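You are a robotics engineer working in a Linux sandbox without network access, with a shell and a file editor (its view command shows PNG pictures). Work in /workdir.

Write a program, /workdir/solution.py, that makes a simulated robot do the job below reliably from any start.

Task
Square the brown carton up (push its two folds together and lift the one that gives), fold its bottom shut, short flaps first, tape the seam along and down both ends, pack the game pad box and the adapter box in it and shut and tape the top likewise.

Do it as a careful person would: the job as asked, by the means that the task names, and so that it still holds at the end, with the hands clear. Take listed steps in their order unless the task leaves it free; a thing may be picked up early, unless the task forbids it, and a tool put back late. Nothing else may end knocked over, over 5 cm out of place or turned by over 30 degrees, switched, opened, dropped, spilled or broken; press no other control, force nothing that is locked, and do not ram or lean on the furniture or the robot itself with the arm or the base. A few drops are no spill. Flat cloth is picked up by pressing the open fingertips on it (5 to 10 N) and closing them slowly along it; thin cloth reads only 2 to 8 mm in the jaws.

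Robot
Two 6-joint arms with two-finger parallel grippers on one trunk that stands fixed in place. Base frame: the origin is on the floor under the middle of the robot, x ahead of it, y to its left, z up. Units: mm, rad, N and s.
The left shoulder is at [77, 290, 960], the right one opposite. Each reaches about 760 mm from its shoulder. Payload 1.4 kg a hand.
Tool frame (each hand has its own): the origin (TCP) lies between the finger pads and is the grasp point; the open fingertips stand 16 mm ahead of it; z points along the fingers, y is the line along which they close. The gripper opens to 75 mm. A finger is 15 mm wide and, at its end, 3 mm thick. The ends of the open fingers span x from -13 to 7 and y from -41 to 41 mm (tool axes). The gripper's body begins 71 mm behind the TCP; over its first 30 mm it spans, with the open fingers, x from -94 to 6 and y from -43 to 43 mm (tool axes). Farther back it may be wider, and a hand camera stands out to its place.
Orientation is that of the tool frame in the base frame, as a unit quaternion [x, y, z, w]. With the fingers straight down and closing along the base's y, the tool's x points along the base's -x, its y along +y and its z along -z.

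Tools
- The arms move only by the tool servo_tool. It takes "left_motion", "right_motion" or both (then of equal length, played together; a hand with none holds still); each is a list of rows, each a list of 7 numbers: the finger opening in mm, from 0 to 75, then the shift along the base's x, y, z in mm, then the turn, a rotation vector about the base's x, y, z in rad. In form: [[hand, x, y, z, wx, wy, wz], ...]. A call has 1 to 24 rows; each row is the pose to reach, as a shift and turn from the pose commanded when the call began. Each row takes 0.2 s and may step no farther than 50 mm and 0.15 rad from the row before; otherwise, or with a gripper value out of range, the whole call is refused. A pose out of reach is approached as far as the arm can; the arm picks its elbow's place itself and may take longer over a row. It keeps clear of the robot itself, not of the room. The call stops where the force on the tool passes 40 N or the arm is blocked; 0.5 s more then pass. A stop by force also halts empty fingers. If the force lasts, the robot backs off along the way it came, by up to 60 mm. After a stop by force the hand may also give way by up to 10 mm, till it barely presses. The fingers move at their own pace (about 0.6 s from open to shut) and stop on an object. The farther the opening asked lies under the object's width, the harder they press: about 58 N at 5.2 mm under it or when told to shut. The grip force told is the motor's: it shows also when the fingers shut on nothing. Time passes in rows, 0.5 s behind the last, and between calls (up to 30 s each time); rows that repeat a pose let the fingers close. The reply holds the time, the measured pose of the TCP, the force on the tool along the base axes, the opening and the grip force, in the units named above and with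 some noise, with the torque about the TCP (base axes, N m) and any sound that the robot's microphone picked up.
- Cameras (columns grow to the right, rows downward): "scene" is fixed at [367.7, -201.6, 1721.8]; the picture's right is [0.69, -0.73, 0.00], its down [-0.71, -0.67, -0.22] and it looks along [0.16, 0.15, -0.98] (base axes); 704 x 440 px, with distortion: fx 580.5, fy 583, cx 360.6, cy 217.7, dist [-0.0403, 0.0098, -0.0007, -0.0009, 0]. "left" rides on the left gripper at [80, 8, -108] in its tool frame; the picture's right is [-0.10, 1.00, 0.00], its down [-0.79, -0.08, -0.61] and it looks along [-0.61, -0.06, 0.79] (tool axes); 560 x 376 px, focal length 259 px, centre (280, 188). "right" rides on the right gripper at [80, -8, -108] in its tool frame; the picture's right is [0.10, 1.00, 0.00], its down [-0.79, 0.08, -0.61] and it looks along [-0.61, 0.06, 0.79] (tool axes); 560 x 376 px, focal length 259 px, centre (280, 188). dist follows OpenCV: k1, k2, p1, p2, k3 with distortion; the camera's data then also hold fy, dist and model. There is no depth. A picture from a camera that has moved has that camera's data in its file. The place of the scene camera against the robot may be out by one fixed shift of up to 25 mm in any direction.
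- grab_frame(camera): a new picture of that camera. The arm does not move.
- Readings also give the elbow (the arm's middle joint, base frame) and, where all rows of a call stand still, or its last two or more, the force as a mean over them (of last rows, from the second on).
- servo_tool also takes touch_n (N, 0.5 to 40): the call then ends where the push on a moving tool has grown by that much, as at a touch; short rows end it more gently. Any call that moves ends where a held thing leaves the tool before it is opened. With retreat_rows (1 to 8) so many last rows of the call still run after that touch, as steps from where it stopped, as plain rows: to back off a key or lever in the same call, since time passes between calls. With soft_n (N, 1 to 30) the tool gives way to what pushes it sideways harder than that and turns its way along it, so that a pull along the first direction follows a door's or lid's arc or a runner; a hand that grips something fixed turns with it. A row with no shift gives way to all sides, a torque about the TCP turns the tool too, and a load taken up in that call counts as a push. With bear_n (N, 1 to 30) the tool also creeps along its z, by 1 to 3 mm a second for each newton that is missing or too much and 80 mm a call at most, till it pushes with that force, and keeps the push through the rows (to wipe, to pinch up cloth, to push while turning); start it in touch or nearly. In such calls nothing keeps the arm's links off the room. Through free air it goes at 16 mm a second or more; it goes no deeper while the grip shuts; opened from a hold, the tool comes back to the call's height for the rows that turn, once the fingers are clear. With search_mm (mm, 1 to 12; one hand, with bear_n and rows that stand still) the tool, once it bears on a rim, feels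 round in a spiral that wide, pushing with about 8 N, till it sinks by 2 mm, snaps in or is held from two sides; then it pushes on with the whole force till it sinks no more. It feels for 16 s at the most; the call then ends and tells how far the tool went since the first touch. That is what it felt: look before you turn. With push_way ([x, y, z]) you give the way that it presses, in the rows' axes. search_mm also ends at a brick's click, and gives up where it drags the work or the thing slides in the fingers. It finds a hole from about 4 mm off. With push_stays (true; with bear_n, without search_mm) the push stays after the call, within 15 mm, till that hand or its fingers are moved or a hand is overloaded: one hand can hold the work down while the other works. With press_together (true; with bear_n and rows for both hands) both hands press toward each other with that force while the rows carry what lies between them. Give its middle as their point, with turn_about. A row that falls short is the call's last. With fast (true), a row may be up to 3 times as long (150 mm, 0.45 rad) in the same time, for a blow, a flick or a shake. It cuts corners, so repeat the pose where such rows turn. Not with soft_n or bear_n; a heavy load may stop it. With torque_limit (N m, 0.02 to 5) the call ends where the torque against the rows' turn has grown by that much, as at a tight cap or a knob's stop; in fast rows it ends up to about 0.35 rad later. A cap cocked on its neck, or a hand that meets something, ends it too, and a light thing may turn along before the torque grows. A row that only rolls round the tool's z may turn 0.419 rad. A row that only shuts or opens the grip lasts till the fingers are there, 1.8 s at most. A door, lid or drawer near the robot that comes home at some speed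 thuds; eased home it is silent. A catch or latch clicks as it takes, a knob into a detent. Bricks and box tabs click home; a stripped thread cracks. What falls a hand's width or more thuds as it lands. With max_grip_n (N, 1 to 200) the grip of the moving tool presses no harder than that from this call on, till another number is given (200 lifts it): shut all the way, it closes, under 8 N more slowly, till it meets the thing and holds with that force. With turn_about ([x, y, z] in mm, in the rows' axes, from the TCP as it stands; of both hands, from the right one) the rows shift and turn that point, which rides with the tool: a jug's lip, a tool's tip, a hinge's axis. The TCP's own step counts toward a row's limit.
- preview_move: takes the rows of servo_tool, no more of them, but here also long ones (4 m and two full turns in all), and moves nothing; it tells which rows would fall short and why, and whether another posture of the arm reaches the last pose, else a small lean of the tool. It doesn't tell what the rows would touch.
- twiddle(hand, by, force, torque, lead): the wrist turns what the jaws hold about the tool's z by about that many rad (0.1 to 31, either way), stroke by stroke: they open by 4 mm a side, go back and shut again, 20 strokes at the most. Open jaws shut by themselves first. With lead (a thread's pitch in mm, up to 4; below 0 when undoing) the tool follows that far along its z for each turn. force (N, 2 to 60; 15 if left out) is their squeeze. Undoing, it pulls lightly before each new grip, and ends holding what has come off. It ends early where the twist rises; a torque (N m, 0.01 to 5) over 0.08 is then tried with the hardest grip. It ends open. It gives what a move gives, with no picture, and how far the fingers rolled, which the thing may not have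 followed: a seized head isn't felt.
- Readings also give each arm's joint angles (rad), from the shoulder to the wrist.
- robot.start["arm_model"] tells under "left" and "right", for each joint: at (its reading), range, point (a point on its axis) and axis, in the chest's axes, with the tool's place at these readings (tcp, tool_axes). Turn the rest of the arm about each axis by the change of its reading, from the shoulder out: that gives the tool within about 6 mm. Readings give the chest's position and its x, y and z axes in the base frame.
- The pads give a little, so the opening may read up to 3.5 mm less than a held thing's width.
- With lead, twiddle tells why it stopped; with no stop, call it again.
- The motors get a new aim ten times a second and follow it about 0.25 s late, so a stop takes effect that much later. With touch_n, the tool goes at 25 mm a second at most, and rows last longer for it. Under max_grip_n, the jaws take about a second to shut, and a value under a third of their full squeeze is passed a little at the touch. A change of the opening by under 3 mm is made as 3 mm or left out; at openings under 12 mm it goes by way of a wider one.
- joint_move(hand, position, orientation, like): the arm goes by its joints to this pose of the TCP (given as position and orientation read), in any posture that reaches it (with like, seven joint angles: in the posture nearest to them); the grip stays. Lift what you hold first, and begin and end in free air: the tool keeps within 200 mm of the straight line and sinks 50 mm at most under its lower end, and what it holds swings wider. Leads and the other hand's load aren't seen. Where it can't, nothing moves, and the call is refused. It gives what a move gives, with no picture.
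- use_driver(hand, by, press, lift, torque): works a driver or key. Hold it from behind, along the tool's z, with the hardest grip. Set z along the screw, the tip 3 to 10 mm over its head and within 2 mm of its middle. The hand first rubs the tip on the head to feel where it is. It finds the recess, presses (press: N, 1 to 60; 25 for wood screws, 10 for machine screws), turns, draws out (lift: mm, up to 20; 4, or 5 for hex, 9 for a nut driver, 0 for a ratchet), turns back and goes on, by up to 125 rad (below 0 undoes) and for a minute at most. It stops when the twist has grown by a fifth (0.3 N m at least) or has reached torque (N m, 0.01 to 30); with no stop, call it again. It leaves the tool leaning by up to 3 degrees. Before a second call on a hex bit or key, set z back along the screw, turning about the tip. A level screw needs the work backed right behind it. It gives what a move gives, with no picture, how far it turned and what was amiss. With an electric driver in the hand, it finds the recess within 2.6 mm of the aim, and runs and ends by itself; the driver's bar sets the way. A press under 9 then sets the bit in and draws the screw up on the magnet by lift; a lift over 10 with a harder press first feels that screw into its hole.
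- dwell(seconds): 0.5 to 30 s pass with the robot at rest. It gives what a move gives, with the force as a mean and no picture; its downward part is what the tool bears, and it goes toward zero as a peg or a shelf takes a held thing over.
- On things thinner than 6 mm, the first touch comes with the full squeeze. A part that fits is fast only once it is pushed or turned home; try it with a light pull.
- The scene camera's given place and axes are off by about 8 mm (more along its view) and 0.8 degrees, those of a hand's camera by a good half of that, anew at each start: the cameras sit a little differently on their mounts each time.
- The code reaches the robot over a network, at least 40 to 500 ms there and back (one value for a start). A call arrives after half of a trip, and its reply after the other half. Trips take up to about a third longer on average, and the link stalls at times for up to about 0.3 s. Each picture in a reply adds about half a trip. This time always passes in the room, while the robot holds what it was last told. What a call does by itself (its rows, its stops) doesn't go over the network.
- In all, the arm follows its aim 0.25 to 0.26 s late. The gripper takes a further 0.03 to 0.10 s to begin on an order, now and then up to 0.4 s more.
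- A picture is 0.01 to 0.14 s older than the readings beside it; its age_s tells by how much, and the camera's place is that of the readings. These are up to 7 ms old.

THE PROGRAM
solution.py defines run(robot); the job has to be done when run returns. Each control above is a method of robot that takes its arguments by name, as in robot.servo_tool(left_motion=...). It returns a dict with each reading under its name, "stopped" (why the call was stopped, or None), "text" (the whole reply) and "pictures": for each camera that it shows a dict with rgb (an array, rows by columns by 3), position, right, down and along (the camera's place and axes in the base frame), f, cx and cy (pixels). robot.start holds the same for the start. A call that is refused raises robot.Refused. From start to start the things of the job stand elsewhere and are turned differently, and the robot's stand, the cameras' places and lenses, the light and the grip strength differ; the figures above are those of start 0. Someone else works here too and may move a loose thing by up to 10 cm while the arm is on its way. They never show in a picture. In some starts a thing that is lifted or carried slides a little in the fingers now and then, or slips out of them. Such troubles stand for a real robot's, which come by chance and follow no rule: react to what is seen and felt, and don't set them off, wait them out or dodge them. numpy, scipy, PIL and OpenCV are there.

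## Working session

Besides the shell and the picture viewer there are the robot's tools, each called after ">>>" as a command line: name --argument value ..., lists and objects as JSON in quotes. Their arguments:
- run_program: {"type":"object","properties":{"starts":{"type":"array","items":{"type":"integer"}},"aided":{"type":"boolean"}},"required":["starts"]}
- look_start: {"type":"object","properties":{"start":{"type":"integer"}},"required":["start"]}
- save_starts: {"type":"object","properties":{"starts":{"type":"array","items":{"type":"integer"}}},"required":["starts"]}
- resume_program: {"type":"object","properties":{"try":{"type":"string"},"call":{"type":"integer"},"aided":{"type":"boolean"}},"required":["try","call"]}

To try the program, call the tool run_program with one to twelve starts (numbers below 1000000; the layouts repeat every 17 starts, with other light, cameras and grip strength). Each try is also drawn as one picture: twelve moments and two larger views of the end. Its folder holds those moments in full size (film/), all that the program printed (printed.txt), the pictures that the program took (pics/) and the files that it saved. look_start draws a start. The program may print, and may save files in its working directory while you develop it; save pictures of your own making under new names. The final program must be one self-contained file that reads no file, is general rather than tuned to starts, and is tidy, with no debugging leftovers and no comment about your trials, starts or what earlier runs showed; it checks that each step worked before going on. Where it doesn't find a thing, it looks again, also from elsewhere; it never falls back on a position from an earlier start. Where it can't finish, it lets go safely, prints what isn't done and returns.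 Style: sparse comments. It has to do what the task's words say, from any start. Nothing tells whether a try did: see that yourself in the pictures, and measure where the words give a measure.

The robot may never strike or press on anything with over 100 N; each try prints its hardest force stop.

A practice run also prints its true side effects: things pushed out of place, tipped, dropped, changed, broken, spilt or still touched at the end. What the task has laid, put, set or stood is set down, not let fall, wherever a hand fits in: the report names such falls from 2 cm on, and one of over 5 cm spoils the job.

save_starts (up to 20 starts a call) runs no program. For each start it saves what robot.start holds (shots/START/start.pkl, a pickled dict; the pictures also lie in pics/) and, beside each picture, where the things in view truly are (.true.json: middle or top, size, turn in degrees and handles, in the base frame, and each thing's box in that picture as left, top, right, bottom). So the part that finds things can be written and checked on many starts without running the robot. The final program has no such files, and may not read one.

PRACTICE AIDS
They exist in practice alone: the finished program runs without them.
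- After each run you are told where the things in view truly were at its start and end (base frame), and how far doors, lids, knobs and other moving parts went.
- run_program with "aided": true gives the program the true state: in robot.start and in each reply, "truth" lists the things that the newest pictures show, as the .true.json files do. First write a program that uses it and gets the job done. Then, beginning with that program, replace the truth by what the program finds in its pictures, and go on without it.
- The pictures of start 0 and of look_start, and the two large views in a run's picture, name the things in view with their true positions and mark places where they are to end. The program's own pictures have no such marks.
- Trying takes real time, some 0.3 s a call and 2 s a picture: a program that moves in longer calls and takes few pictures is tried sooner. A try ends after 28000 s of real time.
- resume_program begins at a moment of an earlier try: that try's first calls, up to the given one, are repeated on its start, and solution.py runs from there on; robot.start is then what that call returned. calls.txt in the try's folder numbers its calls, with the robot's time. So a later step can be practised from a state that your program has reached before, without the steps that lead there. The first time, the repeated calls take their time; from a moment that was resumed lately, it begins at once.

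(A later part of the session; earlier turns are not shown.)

>>> run_program --starts '[52,59,57,60,62,65,66,67]' --aided true

```text
start 52: the program ran to its end; ended at 830 s after 370 calls; force stops 0; side effects: pad box was dropped, not set down; game pad box was let fall 13 cm into its place; picture: runs/062_start52/film.png
truly, at the start (base frame, mm): game pad box middle [502.0, 101.0, 760.0], turned -109.0 degrees; brown carton inside top [436.0, -74.0, 823.0], turned -104.0 degrees; adapter box middle [533.0, 203.0, 765.0], turned -94.0 degrees; brown carton back bottom flap middle [353.0, -218.0, 751.0], turned to 0.0 degrees (shut 90.0, open 0.0); brown carton back wall middle [442.0, -240.0, 751.0], turned to 178.0 degrees (shut 90.0, open 0.0); brown carton front bottom flap middle [391.0, -63.0, 742.0], turned to 0.0 degrees (shut 90.0, open 0.0); brown carton left bottom flap middle [402.0, -34.0, 748.0], turned to 0.0 degrees (shut 90.0, open 0.0); brown carton left wall middle [487.0, -55.0, 748.0], turned to 2.0 degrees (shut 90.0, open 0.0); brown carton back top flap middle [530.0, -261.0, 751.0], turned to 0.0 degrees (shut 90.0, open 0.0); brown carton front top flap middle [569.0, -106.0, 742.0], turned to 0.0 degrees (shut 90.0, open 0.0); brown carton left top flap middle [572.0, -76.0, 748.0], turned to 0.0 degrees (shut 90.0, open 0.0); red tape gun middle [502.0, -482.0, 769.0], turned 15.0 degrees
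truly, at the end (base frame, mm): brown carton middle [450.0, -141.0, 792.0], turned -138.0 degrees; game pad box middle [579.0, 55.0, 760.0], turned -105.0 degrees; brown carton inside top [395.0, -81.0, 748.0], turned -138.0 degrees; adapter box middle [533.0, 203.0, 765.0], turned -94.0 degrees; brown carton right top flap middle [311.0, -158.0, 880.0], turned to 1.5 degrees (shut 90.0, open 0.0); brown carton right wall middle [310.0, -158.0, 792.0], turned to 87.6 degrees (shut 90.0, open 0.0); brown carton back top flap middle [335.0, -25.0, 884.0], turned to 0.7 degrees (shut 90.0, open 0.0); red tape gun middle [441.0, -513.0, 769.0], turned 54.0 degrees; brown carton front top flap middle [451.0, -142.0, 884.0], turned to -1.5 degrees (shut 90.0, open 0.0); brown carton back wall middle [335.0, -25.0, 792.0], turned to 92.4 degrees (shut 90.0, open 0.0); brown carton left top flap middle [475.0, -8.0, 880.0], turned to 0.8 degrees (shut 90.0, open 0.0); brown carton right bottom flap middle [339.0, -130.0, 747.0], turned to 92.2 degrees (shut 90.0, open 0.0); brown carton left wall middle [475.0, -8.0, 792.0], turned to 87.6 degrees (shut 90.0, open 0.0)
truly, parts that move: brown carton back bottom flap turns from 90 (shut) to 0 (open) degrees: 0 at the start, -6 to 90.4 on the way, 90.3 at the end; brown carton back wall turns from 90 (shut) to 0 (open) degrees: 178 at the start, 45 to 178 on the way, 92.4 at the end; brown carton front bottom flap turns from 90 (shut) to 0 (open) degrees: 0 at the start, -2.9 to 90.3 on the way, 90.2 at the end; brown carton left bottom flap turns from 90 (shut) to 0 (open) degrees: 0 at the start, -0.1 to 152.4 on the way, 92.2 at the end; brown carton left wall turns from 90 (shut) to 0 (open) degrees: 2 at the start,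 2 to 135 on the way, 87.6 at the end; brown carton back top flap turns from 90 (shut) to 0 (open) degrees: 0 at the start, -1.1 to 6.9 on the way, 0.7 at the end; brown carton front top flap turns from 90 (shut) to 0 (open) degrees: 0 at the start, -1.8 to 3.6 on the way, -1.5 at the end; brown carton left top flap turns from 90 (shut) to 0 (open) degrees: 0 at the start, 0 to 2.3 on the way, 0.8 at the end
Trying to pad: the move was stopped (stopped in row 7 (left hand): the held thing left the tool; the commanded pose is now the measured one).
Trying to pad: the game pad box has been moved.
Trying to pad: the game pad box has been moved.
Trying to pad: the game pad box does not get down to the carton's floor.

start 59: the program ran to its end; ended at 1040 s after 472 calls; force stops 0; side effects: none; picture: runs/062_start59/film.png
truly, at the start (base frame, mm): game pad box middle [450.0, 175.0, 760.0], turned -90.0 degrees; brown carton inside top [362.0, -3.0, 823.0], turned -104.0 degrees; adapter box middle [449.0, 257.0, 765.0], turned -82.0 degrees; brown carton back bottom flap middle [278.0, -147.0, 751.0], turned to 0.0 degrees (shut 90.0, open 0.0); brown carton back wall middle [366.0, -169.0, 751.0], turned to 178.0 degrees (shut 90.0, open 0.0); brown carton front bottom flap middle [317.0, 8.0, 742.0], turned to 0.0 degrees (shut 90.0, open 0.0); brown carton left bottom flap middle [328.0, 36.0, 748.0], turned to 0.0 degrees (shut 90.0, open 0.0); brown carton left wall middle [413.0, 15.0, 748.0], turned to 2.0 degrees (shut 90.0, open 0.0); brown carton back top flap middle [455.0, -191.0, 751.0], turned to 0.0 degrees (shut 90.0, open 0.0); brown carton front top flap middle [494.0, -36.0, 742.0], turned to 0.0 degrees (shut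 90.0, open 0.0); brown carton left top flap middle [497.0, -6.0, 748.0], turned to 0.0 degrees (shut 90.0, open 0.0); red tape gun middle [439.0, -446.0, 769.0], turned 6.0 degrees
truly, at the end (base frame, mm): brown carton middle [467.0, -10.0, 792.0], turned -31.0 degrees; red tape gun middle [443.0, -449.0, 769.0], turned 6.0 degrees; brown carton back wall middle [387.0, -153.0, 792.0], turned to 92.4 degrees (shut 90.0, open 0.0); brown carton back top flap middle [409.0, -119.0, 843.0], turned to 90.2 degrees (shut 90.0, open 0.0); brown carton left wall middle [331.0, -24.0, 792.0], turned to 87.6 degrees (shut 90.0, open 0.0); brown carton left top flap middle [367.0, -43.0, 839.0], turned to 90.0 degrees (shut 90.0, open 0.0); brown carton front top flap middle [446.0, -45.0, 843.0], turned to 90.3 degrees (shut 90.0, open 0.0); brown carton right top flap middle [487.0, -120.0, 838.0], turned to 91.8 degrees (shut 90.0, open 0.0); brown carton back bottom flap middle [409.0, -119.0, 742.0], turned to 90.0 degrees (shut 90.0, open 0.0)
truly, parts that move: brown carton back bottom flap turns from 90 (shut) to 0 (open) degrees: 0 at the start, -6 to 90.4 on the way, 90 at the end; brown carton back wall turns from 90 (shut) to 0 (open) degrees: 178 at the start, 45 to 178 on the way, 92.4 at the end; brown carton front bottom flap turns from 90 (shut) to 0 (open) degrees: 0 at the start, -2.6 to 90.4 on the way, 90 at the end; brown carton left bottom flap turns from 90 (shut) to 0 (open) degrees: 0 at the start, -0.1 to 151.9 on the way, 89.7 at the end; brown carton left wall turns from 90 (shut) to 0 (open) degrees: 2 at the start, 2 to 135 on the way, 87.6 at the end; brown carton back top flap turns from 90 (shut) to 0 (open) degrees: 0 at the start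, -3.8 to 90.3 on the way, 90.2 at the end; brown carton front top flap turns from 90 (shut) to 0 (open) degrees: 0 at the start, 0 to 90.3 on the way, 90.3 at the end; brown carton left top flap turns from 90 (shut) to 0 (open) degrees: 0 at the start, 0 to 108.9 on the way, 90 at the end

start 57: the program ran to its end; ended at 1014 s after 513 calls; force stops 0; side effects: none; picture: runs/062_start57/film.png
truly, at the start (base frame, mm): brown carton middle [477.0, -83.0, 742.0], turned -102.0 degrees; game pad box middle [450.0, 125.0, 760.0], turned -90.0 degrees; brown carton inside top [433.0, -74.0, 823.0], turned -102.0 degrees; adapter box middle [450.0, 220.0, 765.0], turned -90.0 degrees; brown carton back bottom flap middle [355.0, -221.0, 751.0], turned to 0.0 degrees (shut 90.0, open 0.0); brown carton left bottom flap middle [397.0, -36.0, 748.0], turned to 0.0 degrees (shut 90.0, open 0.0); brown carton front bottom flap middle [388.0, -64.0, 742.0], turned to 0.0 degrees (shut 90.0, open 0.0); brown carton right bottom flap middle [353.0, -251.0, 745.0], turned to -0.0 degrees (shut 90.0, open 0.0); brown carton back wall middle [445.0, -239.0, 751.0], turned to 178.0 degrees (shut 90.0, open 0.0); brown carton right wall middle [439.0, -269.0, 745.0], turned to 2.0 degrees (shut 90.0, open 0.0); brown carton left wall middle [483.0, -53.0, 748.0], turned to 2.0 degrees (shut 90.0, open 0.0); brown carton back top flap middle [534.0, -258.0, 751.0], turned to 0.0 degrees (shut 90.0, open 0.0); brown carton right top flap middle [525.0, -286.0, 745.0], turned to -0.0 degrees (shut 90.0, open 0.0); brown carton front top flap middle [566.0, -101.0, 742.0], turned to 0.0 degrees (shut 90.0, open 0.0); brown carton left top flap middle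 [569.0, -71.0, 748.0], turned to 0.0 degrees (shut 90.0, open 0.0)
truly, at the end (base frame, mm): brown carton middle [465.0, -8.0, 792.0], turned -30.0 degrees; brown carton back wall middle [389.0, -152.0, 792.0], turned to 92.4 degrees (shut 90.0, open 0.0); red tape gun middle [461.0, -496.0, 769.0], turned 0.0 degrees; brown carton back top flap middle [410.0, -117.0, 843.0], turned to 90.3 degrees (shut 90.0, open 0.0); brown carton left wall middle [330.0, -24.0, 792.0], turned to 87.6 degrees (shut 90.0, open 0.0); brown carton left top flap middle [366.0, -43.0, 839.0], turned to 90.0 degrees (shut 90.0, open 0.0); brown carton front top flap middle [445.0, -43.0, 843.0], turned to 90.3 degrees (shut 90.0, open 0.0); brown carton right top flap middle [488.0, -117.0, 838.0], turned to 91.8 degrees (shut 90.0, open 0.0)
truly, parts that move: brown carton back bottom flap turns from 90 (shut) to 0 (open) degrees: 0 at the start, -6 to 90.3 on the way, 90 at the end; brown carton left bottom flap turns from 90 (shut) to 0 (open) degrees: 0 at the start, -0.1 to 151.8 on the way, 89.7 at the end; brown carton front bottom flap turns from 90 (shut) to 0 (open) degrees: 0 at the start, -2.8 to 90.3 on the way, 90 at the end; brown carton right bottom flap turns from 90 (shut) to 0 (open) degrees: -0 at the start, -0 to 151.7 on the way, 89.7 at the end; brown carton back wall turns from 90 (shut) to 0 (open) degrees: 178 at the start, 45 to 178 on the way, 92.4 at the end; brown carton right wall turns from 90 (shut) to 0 (open) degrees: 2 at the start, 2 to 135 on the way, 87.6 at the end; brown carton left wall turns from 90 (shut) to 0 (open) degrees: 2 at the start, 2 to 135 on the way, 87.6 at the end; brown carton back top flap turns from 90 (shut) to 0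 (open) degrees: 0 at the start, -4.6 to 90.3 on the way, 90.3 at the end
Trying to back: the fingers do not get down beside the tape gun.

start 60: the program ran to its end; ended at 663 s after 302 calls; force stops 0; side effects: none; picture: runs/062_start60/film.png
truly, at the start (base frame, mm): brown carton middle [410.0, -25.0, 742.0], turned -99.0 degrees; game pad box middle [435.0, 152.0, 760.0], turned -93.0 degrees; brown carton inside top [366.0, -18.0, 823.0], turned -99.0 degrees; adapter box middle [466.0, 243.0, 765.0], turned -80.0 degrees; brown carton back bottom flap middle [294.0, -168.0, 751.0], turned to 0.0 degrees (shut 90.0, open 0.0); brown carton back wall middle [384.0, -183.0, 751.0], turned to 178.0 degrees (shut 90.0, open 0.0); brown carton right bottom flap middle [293.0, -198.0, 745.0], turned to -0.0 degrees (shut 90.0, open 0.0); brown carton front bottom flap middle [320.0, -10.0, 742.0], turned to 0.0 degrees (shut 90.0, open 0.0); brown carton right wall middle [379.0, -213.0, 745.0], turned to 2.0 degrees (shut 90.0, open 0.0); brown carton left bottom flap middle [329.0, 19.0, 748.0], turned to 0.0 degrees (shut 90.0, open 0.0); brown carton left wall middle [415.0, 5.0, 748.0], turned to 2.0 degrees (shut 90.0, open 0.0); brown carton back top flap middle [474.0, -198.0, 751.0], turned to 0.0 degrees (shut 90.0, open 0.0); brown carton right top flap middle [466.0, -227.0, 745.0], turned to -0.0 degrees (shut 90.0, open 0.0); brown carton front top flap middle [500.0, -40.0, 742.0], turned to 0.0 degrees (shut 90.0, open 0.0); brown carton left top flap middle [501.0, -9.0, 748.0], turned to 0.0 degrees (shut 90.0, open 0.0)
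truly, at the end (base frame, mm): brown carton middle [385.0, -157.0, 871.0], turned -29.0 degrees; game pad box middle [435.0, 152.0, 760.0], turned -93.0 degrees; brown carton inside top [425.0, -86.0, 916.0], turned -29.0 degrees; adapter box middle [466.0, 243.0, 765.0], turned -80.0 degrees; brown carton front bottom flap middle [405.0, -122.0, 922.0], turned to 90.3 degrees (shut 90.0, open 0.0); brown carton left wall middle [331.0, -32.0, 871.0], turned to 87.8 degrees (shut 90.0, open 0.0); brown carton left bottom flap middle [365.0, -53.0, 917.0], turned to 92.0 degrees (shut 90.0, open 0.0); brown carton front top flap middle [386.0, -156.0, 780.0], turned to 2.1 degrees (shut 90.0, open 0.0); brown carton left top flap middle [331.0, -32.0, 784.0], turned to 0.8 degrees (shut 90.0, open 0.0); red tape gun middle [503.0, -566.0, 767.0], turned -163.0 degrees; brown carton back wall middle [471.0, -18.0, 871.0], turned to 92.2 degrees (shut 90.0, open 0.0); brown carton back bottom flap middle [451.0, -53.0, 922.0], turned to 90.4 degrees (shut 90.0, open 0.0); brown carton right bottom flap middle [491.0, -121.0, 917.0], turned to 92.0 degrees (shut 90.0, open 0.0); brown carton right wall middle [525.0, -142.0, 871.0], turned to 87.8 degrees (shut 90.0, open 0.0)
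truly, parts that move: brown carton back bottom flap turns from 90 (shut) to 0 (open) degrees: 0 at the start, -6 to 90.4 on the way, 90.4 at the end; brown carton back wall turns from 90 (shut) to 0 (open) degrees: 178 at the start, 45 to 178 on the way, 92.2 at the end; brown carton right bottom flap turns from 90 (shut) to 0 (open) degrees: -0 at the start, -0 to 151.9 on the way, 92 at the end; brown carton front bottom flap turns from 90 (shut) to 0 (open) degrees: 0 at the start, -2.7 to 90.4 on the way, 90.3 at the end; brown carton right wall turns from 90 (shut) to 0 (open) degrees: 2 at the start, 2 to 135 on the way, 87.8 at the end; brown carton left bottom flap turns from 90 (shut) to 0 (open) degrees: 0 at the start, -0.1 to 151.9 on the way, 92 at the end; brown carton left wall turns from 90 (shut) to 0 (open) degrees: 2 at the start, 2 to 135 on the way, 87.8 at the end; brown carton back top flap turns from 90 (shut) to 0 (open) degrees: 0 at the start, 0 to 1.4 on the way, 1.4 at the end
Trying to seal: the move was stopped (stopped in row 11 (right hand): the held thing left the tool; the commanded pose is now the measured one).
Trying to seal: the right hand does not reach that far.
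Trying to seal: the right hand does not reach that far.
Trying to seal: the right hand does not reach that far.

start 62: the program ran to its end; ended at 927 s after 463 calls; force stops 0; side effects: none; picture: runs/062_start62/film.png
truly, at the start (base frame, mm): brown carton middle [440.0, -67.0, 742.0], turned -92.0 degrees; game pad box middle [469.0, 110.0, 760.0], turned -77.0 degrees; brown carton inside top [396.0, -66.0, 823.0], turned -92.0 degrees; adapter box middle [440.0, 219.0, 765.0], turned -79.0 degrees; brown carton back bottom flap middle [344.0, -224.0, 751.0], turned to 0.0 degrees (shut 90.0, open 0.0); brown carton back wall middle [435.0, -227.0, 751.0], turned to 178.0 degrees (shut 90.0, open 0.0); brown carton front bottom flap middle [349.0, -64.0, 742.0], turned to 0.0 degrees (shut 90.0, open 0.0); brown carton left bottom flap middle [354.0, -34.0, 748.0], turned to 0.0 degrees (shut 90.0, open 0.0); brown carton left wall middle [441.0, -37.0, 748.0], turned to 2.0 degrees (shut 90.0, open 0.0); brown carton back top flap middle [527.0, -230.0, 751.0], turned to 0.0 degrees (shut 90.0, open 0.0); brown carton front top flap middle [531.0, -70.0, 742.0], turned to 0.0 degrees (shut 90.0, open 0.0); brown carton left top flap middle [528.0, -40.0, 748.0], turned to 0.0 degrees (shut 90.0, open 0.0); red tape gun middle [436.0, -518.0, 769.0], turned -21.0 degrees; leaflet middle [784.0, -135.0, 873.0], turned -95.0 degrees
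truly, at the end (base frame, mm): brown carton middle [477.0, 0.0, 792.0], turned -30.0 degrees; red tape gun middle [433.0, -520.0, 769.0], turned -21.0 degrees; brown carton back wall middle [400.0, -145.0, 792.0], turned to 92.4 degrees (shut 90.0, open 0.0); brown carton left wall middle [342.0, -16.0, 792.0], turned to 87.6 degrees (shut 90.0, open 0.0); brown carton left top flap middle [378.0, -35.0, 839.0], turned to 90.0 degrees (shut 90.0, open 0.0); brown carton back top flap middle [421.0, -110.0, 843.0], turned to 90.2 degrees (shut 90.0, open 0.0); brown carton front top flap middle [457.0, -35.0, 843.0], turned to 90.3 degrees (shut 90.0, open 0.0); brown carton left bottom flap middle [378.0, -35.0, 745.0], turned to 89.7 degrees (shut 90.0, open 0.0); brown carton right top flap middle [500.0, -110.0, 838.0], turned to 91.8 degrees (shut 90.0, open 0.0); brown carton back bottom flap middle [421.0, -110.0, 742.0], turned to 90.0 degrees (shut 90.0, open 0.0)
truly, parts that move: brown carton back bottom flap turns from 90 (shut) to 0 (open) degrees: 0 at the start, -5.8 to 90.4 on the way, 90 at the end; brown carton back wall turns from 90 (shut) to 0 (open) degrees: 178 at the start, 45 to 178 on the way, 92.4 at the end; brown carton front bottom flap turns from 90 (shut) to 0 (open) degrees: 0 at the start, -2.7 to 90.3 on the way, 90 at the end; brown carton left bottom flap turns from 90 (shut) to 0 (open) degrees: 0 at the start, -0.1 to 152 on the way, 89.7 at the end; brown carton left wall turns from 90 (shut) to 0 (open) degrees: 2 at the start, 2 to 135 on the way, 87.6 at the end; brown carton back top flap turns from 90 (shut) to 0 (open) degrees: 0 at the start, -4.7 to 90.3 on the way, 90.2 at the end; brown carton front top flap turns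 from 90 (shut) to 0 (open) degrees: 0 at the start, 0 to 90.3 on the way, 90.3 at the end; brown carton left top flap turns from 90 (shut) to 0 (open) degrees: 0 at the start, 0 to 105.6 on the way, 90 at the end

start 65: the program ran to its end; ended at 950 s after 456 calls; force stops 0; side effects: none; picture: runs/062_start65/film.png
truly, at the start (base frame, mm): brown carton middle [440.0, -85.0, 742.0], turned -90.0 degrees; game pad box middle [450.0, 125.0, 760.0], turned -90.0 degrees; brown carton inside top [395.0, -85.0, 823.0], turned -90.0 degrees; adapter box middle [450.0, 220.0, 765.0], turned -90.0 degrees; brown carton front bottom flap middle [349.0, -85.0, 742.0], turned to 0.0 degrees (shut 90.0, open 0.0); brown carton left bottom flap middle [353.0, -55.0, 748.0], turned to 0.0 degrees (shut 90.0, open 0.0); brown carton back bottom flap middle [349.0, -245.0, 751.0], turned to 0.0 degrees (shut 90.0, open 0.0); brown carton left wall middle [440.0, -55.0, 748.0], turned to 2.0 degrees (shut 90.0, open 0.0); brown carton back wall middle [440.0, -245.0, 751.0], turned to 178.0 degrees (shut 90.0, open 0.0); brown carton left top flap middle [527.0, -55.0, 748.0], turned to 0.0 degrees (shut 90.0, open 0.0); brown carton front top flap middle [531.0, -85.0, 742.0], turned to 0.0 degrees (shut 90.0, open 0.0); brown carton back top flap middle [531.0, -245.0, 751.0], turned to 0.0 degrees (shut 90.0, open 0.0)
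truly, at the end (base frame, mm): brown carton middle [491.0, -4.0, 792.0], turned -31.0 degrees; red tape gun middle [458.0, -493.0, 769.0], turned 0.0 degrees; brown carton back wall middle [412.0, -148.0, 792.0], turned to 92.4 degrees (shut 90.0, open 0.0); brown carton left wall middle [356.0, -19.0, 792.0], turned to 87.6 degrees (shut 90.0, open 0.0); brown carton left top flap middle [391.0, -38.0, 839.0], turned to 90.0 degrees (shut 90.0, open 0.0); brown carton back top flap middle [433.0, -113.0, 843.0], turned to 90.2 degrees (shut 90.0, open 0.0); brown carton front top flap middle [470.0, -39.0, 843.0], turned to 90.3 degrees (shut 90.0, open 0.0)
truly, parts that move: brown carton front bottom flap turns from 90 (shut) to 0 (open) degrees: 0 at the start, -2.9 to 90.3 on the way, 90 at the end; brown carton left bottom flap turns from 90 (shut) to 0 (open) degrees: 0 at the start, -0.1 to 152 on the way, 89.7 at the end; brown carton back bottom flap turns from 90 (shut) to 0 (open) degrees: 0 at the start, -5.9 to 90.4 on the way, 90 at the end; brown carton left wall turns from 90 (shut) to 0 (open) degrees: 2 at the start, 2 to 135 on the way, 87.6 at the end; brown carton back wall turns from 90 (shut) to 0 (open) degrees: 178 at the start, 45 to 178 on the way, 92.4 at the end; brown carton left top flap turns from 90 (shut) to 0 (open) degrees: 0 at the start, 0 to 106.9 on the way, 90 at the end; brown carton front top flap turns from 90 (shut) to 0 (open) degrees: 0 at the start, 0 to 90.3 on the way, 90.3 at the end; brown carton back top flap turns from 90 (shut) to 0 (open) degrees: 0 at the start, -4.4 to 90.3 on the way, 90.2 at the end

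start 66: the program ran to its end; ended at 945 s after 457 calls; force stops 0; side effects: none; picture: runs/062_start66/film.png
truly, at the start (base frame, mm): brown carton middle [440.0, -85.0, 742.0], turned -90.0 degrees; game pad box middle [450.0, 125.0, 760.0], turned -90.0 degrees; brown carton inside top [395.0, -85.0, 823.0], turned -90.0 degrees; adapter box middle [450.0, 220.0, 765.0], turned -90.0 degrees; brown carton left bottom flap middle [353.0, -55.0, 748.0], turned to 0.0 degrees (shut 90.0, open 0.0); brown carton left wall middle [440.0, -55.0, 748.0], turned to 2.0 degrees (shut 90.0, open 0.0); red tape gun middle [460.0, -494.0, 769.0], turned 0.0 degrees; brown carton right bottom flap middle [353.0, -275.0, 745.0], turned to -0.0 degrees (shut 90.0, open 0.0); brown carton front bottom flap middle [349.0, -85.0, 742.0], turned to 0.0 degrees (shut 90.0, open 0.0); brown carton back bottom flap middle [349.0, -245.0, 751.0], turned to 0.0 degrees (shut 90.0, open 0.0); brown carton left top flap middle [527.0, -55.0, 748.0], turned to 0.0 degrees (shut 90.0, open 0.0); brown carton back wall middle [440.0, -245.0, 751.0], turned to 178.0 degrees (shut 90.0, open 0.0); brown carton front top flap middle [531.0, -85.0, 742.0], turned to 0.0 degrees (shut 90.0, open 0.0); brown carton back top flap middle [531.0, -245.0, 751.0], turned to 0.0 degrees (shut 90.0, open 0.0)
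truly, at the end (base frame, mm): brown carton middle [478.0, -10.0, 792.0], turned -30.0 degrees; red tape gun middle [457.0, -495.0, 769.0], turned 0.0 degrees; brown carton back wall middle [402.0, -155.0, 792.0], turned to 92.4 degrees (shut 90.0, open 0.0); brown carton back top flap middle [422.0, -120.0, 843.0], turned to 90.2 degrees (shut 90.0, open 0.0); brown carton left wall middle [343.0, -27.0, 792.0], turned to 87.6 degrees (shut 90.0, open 0.0); brown carton left top flap middle [379.0, -45.0, 839.0], turned to 90.0 degrees (shut 90.0, open 0.0); brown carton front top flap middle [458.0, -45.0, 843.0], turned to 90.3 degrees (shut 90.0, open 0.0); brown carton right top flap middle [501.0, -119.0, 838.0], turned to 92.2 degrees (shut 90.0, open 0.0)
truly, parts that move: brown carton left bottom flap turns from 90 (shut) to 0 (open) degrees: 0 at the start, -0.1 to 151.8 on the way, 89.7 at the end; brown carton left wall turns from 90 (shut) to 0 (open) degrees: 2 at the start, 2 to 135 on the way, 87.6 at the end; brown carton right bottom flap turns from 90 (shut) to 0 (open) degrees: -0 at the start, -0 to 152.5 on the way, 89.7 at the end; brown carton front bottom flap turns from 90 (shut) to 0 (open) degrees: 0 at the start, -2.7 to 90.3 on the way, 90 at the end; brown carton back bottom flap turns from 90 (shut) to 0 (open) degrees: 0 at the start, -5.8 to 90.4 on the way, 90 at the end; brown carton left top flap turns from 90 (shut) to 0 (open) degrees: 0 at the start, 0 to 109.8 on the way, 90 at the end; brown carton back wall turns from 90 (shut) to 0 (open) degrees: 178 at the start, 45 to 178 on the way, 92.4 at the end; brown carton front top flap turns from 90 (shut) to 0 (open) degrees: 0 at the start, 0 to 90.3 on the way, 90.3 at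 the end

start 67: the program ran to its end; ended at 549 s after 262 calls; force stops 0; side effects: none; picture: runs/062_start67/film.png
truly, at the start (base frame, mm): brown carton middle [440.0, -85.0, 742.0], turned -90.0 degrees; game pad box middle [450.0, 125.0, 760.0], turned -90.0 degrees; brown carton inside top [395.0, -85.0, 823.0], turned -90.0 degrees; adapter box middle [450.0, 220.0, 765.0], turned -90.0 degrees; brown carton front bottom flap middle [349.0, -85.0, 742.0], turned to 0.0 degrees (shut 90.0, open 0.0); brown carton back bottom flap middle [349.0, -245.0, 751.0], turned to 0.0 degrees (shut 90.0, open 0.0); brown carton left bottom flap middle [353.0, -55.0, 748.0], turned to 0.0 degrees (shut 90.0, open 0.0); brown carton back wall middle [440.0, -245.0, 751.0], turned to 178.0 degrees (shut 90.0, open 0.0); brown carton left wall middle [440.0, -55.0, 748.0], turned to 2.0 degrees (shut 90.0, open 0.0); brown carton left top flap middle [527.0, -55.0, 748.0], turned to 0.0 degrees (shut 90.0, open 0.0); brown carton front top flap middle [531.0, -85.0, 742.0], turned to 0.0 degrees (shut 90.0, open 0.0); brown carton back top flap middle [531.0, -245.0, 751.0], turned to 0.0 degrees (shut 90.0, open 0.0); red tape gun middle [460.0, -495.0, 769.0], turned 0.0 degrees
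truly, at the end (base frame, mm): brown carton middle [409.0, -156.0, 871.0], turned -29.0 degrees; game pad box middle [450.0, 125.0, 760.0], turned -90.0 degrees; brown carton inside top [449.0, -85.0, 916.0], turned -29.0 degrees; adapter box middle [450.0, 220.0, 765.0], turned -90.0 degrees; brown carton left wall middle [354.0, -32.0, 871.0], turned to 87.6 degrees (shut 90.0, open 0.0); brown carton front bottom flap middle [429.0, -121.0, 922.0], turned to 90.3 degrees (shut 90.0, open 0.0); brown carton left bottom flap middle [389.0, -53.0, 917.0], turned to 91.9 degrees (shut 90.0, open 0.0); brown carton front top flap middle [410.0, -155.0, 780.0], turned to 1.3 degrees (shut 90.0, open 0.0); brown carton left top flap middle [354.0, -32.0, 784.0], turned to 0.8 degrees (shut 90.0, open 0.0); brown carton back wall middle [494.0, -16.0, 871.0], turned to 92.4 degrees (shut 90.0, open 0.0); brown carton back bottom flap middle [475.0, -52.0, 922.0], turned to 90.3 degrees (shut 90.0, open 0.0); brown carton right bottom flap middle [515.0, -119.0, 917.0], turned to 91.9 degrees (shut 90.0, open 0.0); red tape gun middle [537.0, -565.0, 769.0], turned 81.0 degrees
truly, parts that move: brown carton front bottom flap turns from 90 (shut) to 0 (open) degrees: 0 at the start, -2.9 to 90.3 on the way, 90.3 at the end; brown carton back bottom flap turns from 90 (shut) to 0 (open) degrees: 0 at the start, -6.4 to 90.4 on the way, 90.3 at the end; brown carton left bottom flap turns from 90 (shut) to 0 (open) degrees: 0 at the start, -0.1 to 151.8 on the way, 91.9 at the end; brown carton back wall turns from 90 (shut) to 0 (open) degrees: 178 at the start, 45 to 178 on the way, 92.4 at the end; brown carton left wall turns from 90 (shut) to 0 (open) degrees: 2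 at the start, 2 to 135 on the way, 87.6 at the end; brown carton left top flap turns from 90 (shut) to 0 (open) degrees: 0 at the start, 0 to 2.3 on the way, 0.8 at the end; brown carton front top flap turns from 90 (shut) to 0 (open) degrees: 0 at the start, -0.2 to 3.2 on the way, 1.3 at the end; brown carton back top flap turns from 90 (shut) to 0 (open) degrees: 0 at the start, -1.1 to 6.9 on the way, 2 at the end
Trying to seal: the move was stopped (stopped in row 3 (right hand): the held thing left the tool; the commanded pose is now the measured one).
Trying to seal: the right hand does not reach that far.
Trying to seal: the right hand does not reach that far.
Trying to seal: the right hand does not reach that far.
```

```bash
cd /workdir && ls && wc -l prog/*.py && cat F T L
```

```text
F
L
T
__pycache__
devlib.py
dr
dry.py
ed
lg
mk
mk.sh
mklib.sh
p
pics
prog
runs
shots
show.py
solution.py
src
start0
tmp
tools_montage.py
w
  133 prog/1_geometry.py
  334 prog/2_arm.py
  165 prog/3_see.py
  202 prog/4_things.py
  186 prog/5_job.py
  266 prog/6_square.py
  174 prog/7_flaps.py
  272 prog/8_tape.py
  135 prog/9_pack.py
   64 prog/a_run.py
 1931 total
#!/bin/bash
# F RUN [START]: where each start ended, with the lines before a failure
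for d in /workdir/runs/$(printf %03d $1)_*${2}; do echo "## $(basename $d) $(grep '^== ' $d/log.txt | tail -1)"; grep -B${B:-4} -A9 FAILED $d/log.txt | grep -v -E "^    [~^ ]+$|^  File|^$|try: return _play|^    raise " | sed 's/[~^]\{4,\}//g' | cut -c1-${W:-190}; done
#!/bin/bash
# T RUN [START]: compact taping log
for d in /workdir/runs/$(printf %03d $1)_*${2}; do echo "## $(basename $d)"; grep -E "^@" $d/log.txt | grep -v -E "^@(${X:-ready|off|away}) " | sed -e 's/^@//' $([ -z "$LL" ] && echo '-e s/.L.\[[^]]*\].[0-9.]*//') -e "s/'rip'/r/g; s/'snap'/SNAP/g; s/, //g; s/\.[0-9]*//g; s/  */ /g; s/\[ /[/g; s/ \]/]/g; s/ \[\]//" | tr '\n' '|' | sed 's/|touch/\ntouch/g'; echo; done
#!/bin/bash
# L RUN START FROMSTEP [extra exclude]
cd /workdir; W=${W:-165} ./lg $1 "$2" "calibrated|locate.*True|easiest|^    [~^ ]|fold (left|right)|width|^  File|^    [a-z_]+[ .(]|^$|TEXT.*heard${4:+|$4}" | sed -n "/== $3 /,\$p" | head -${N:-60}
```

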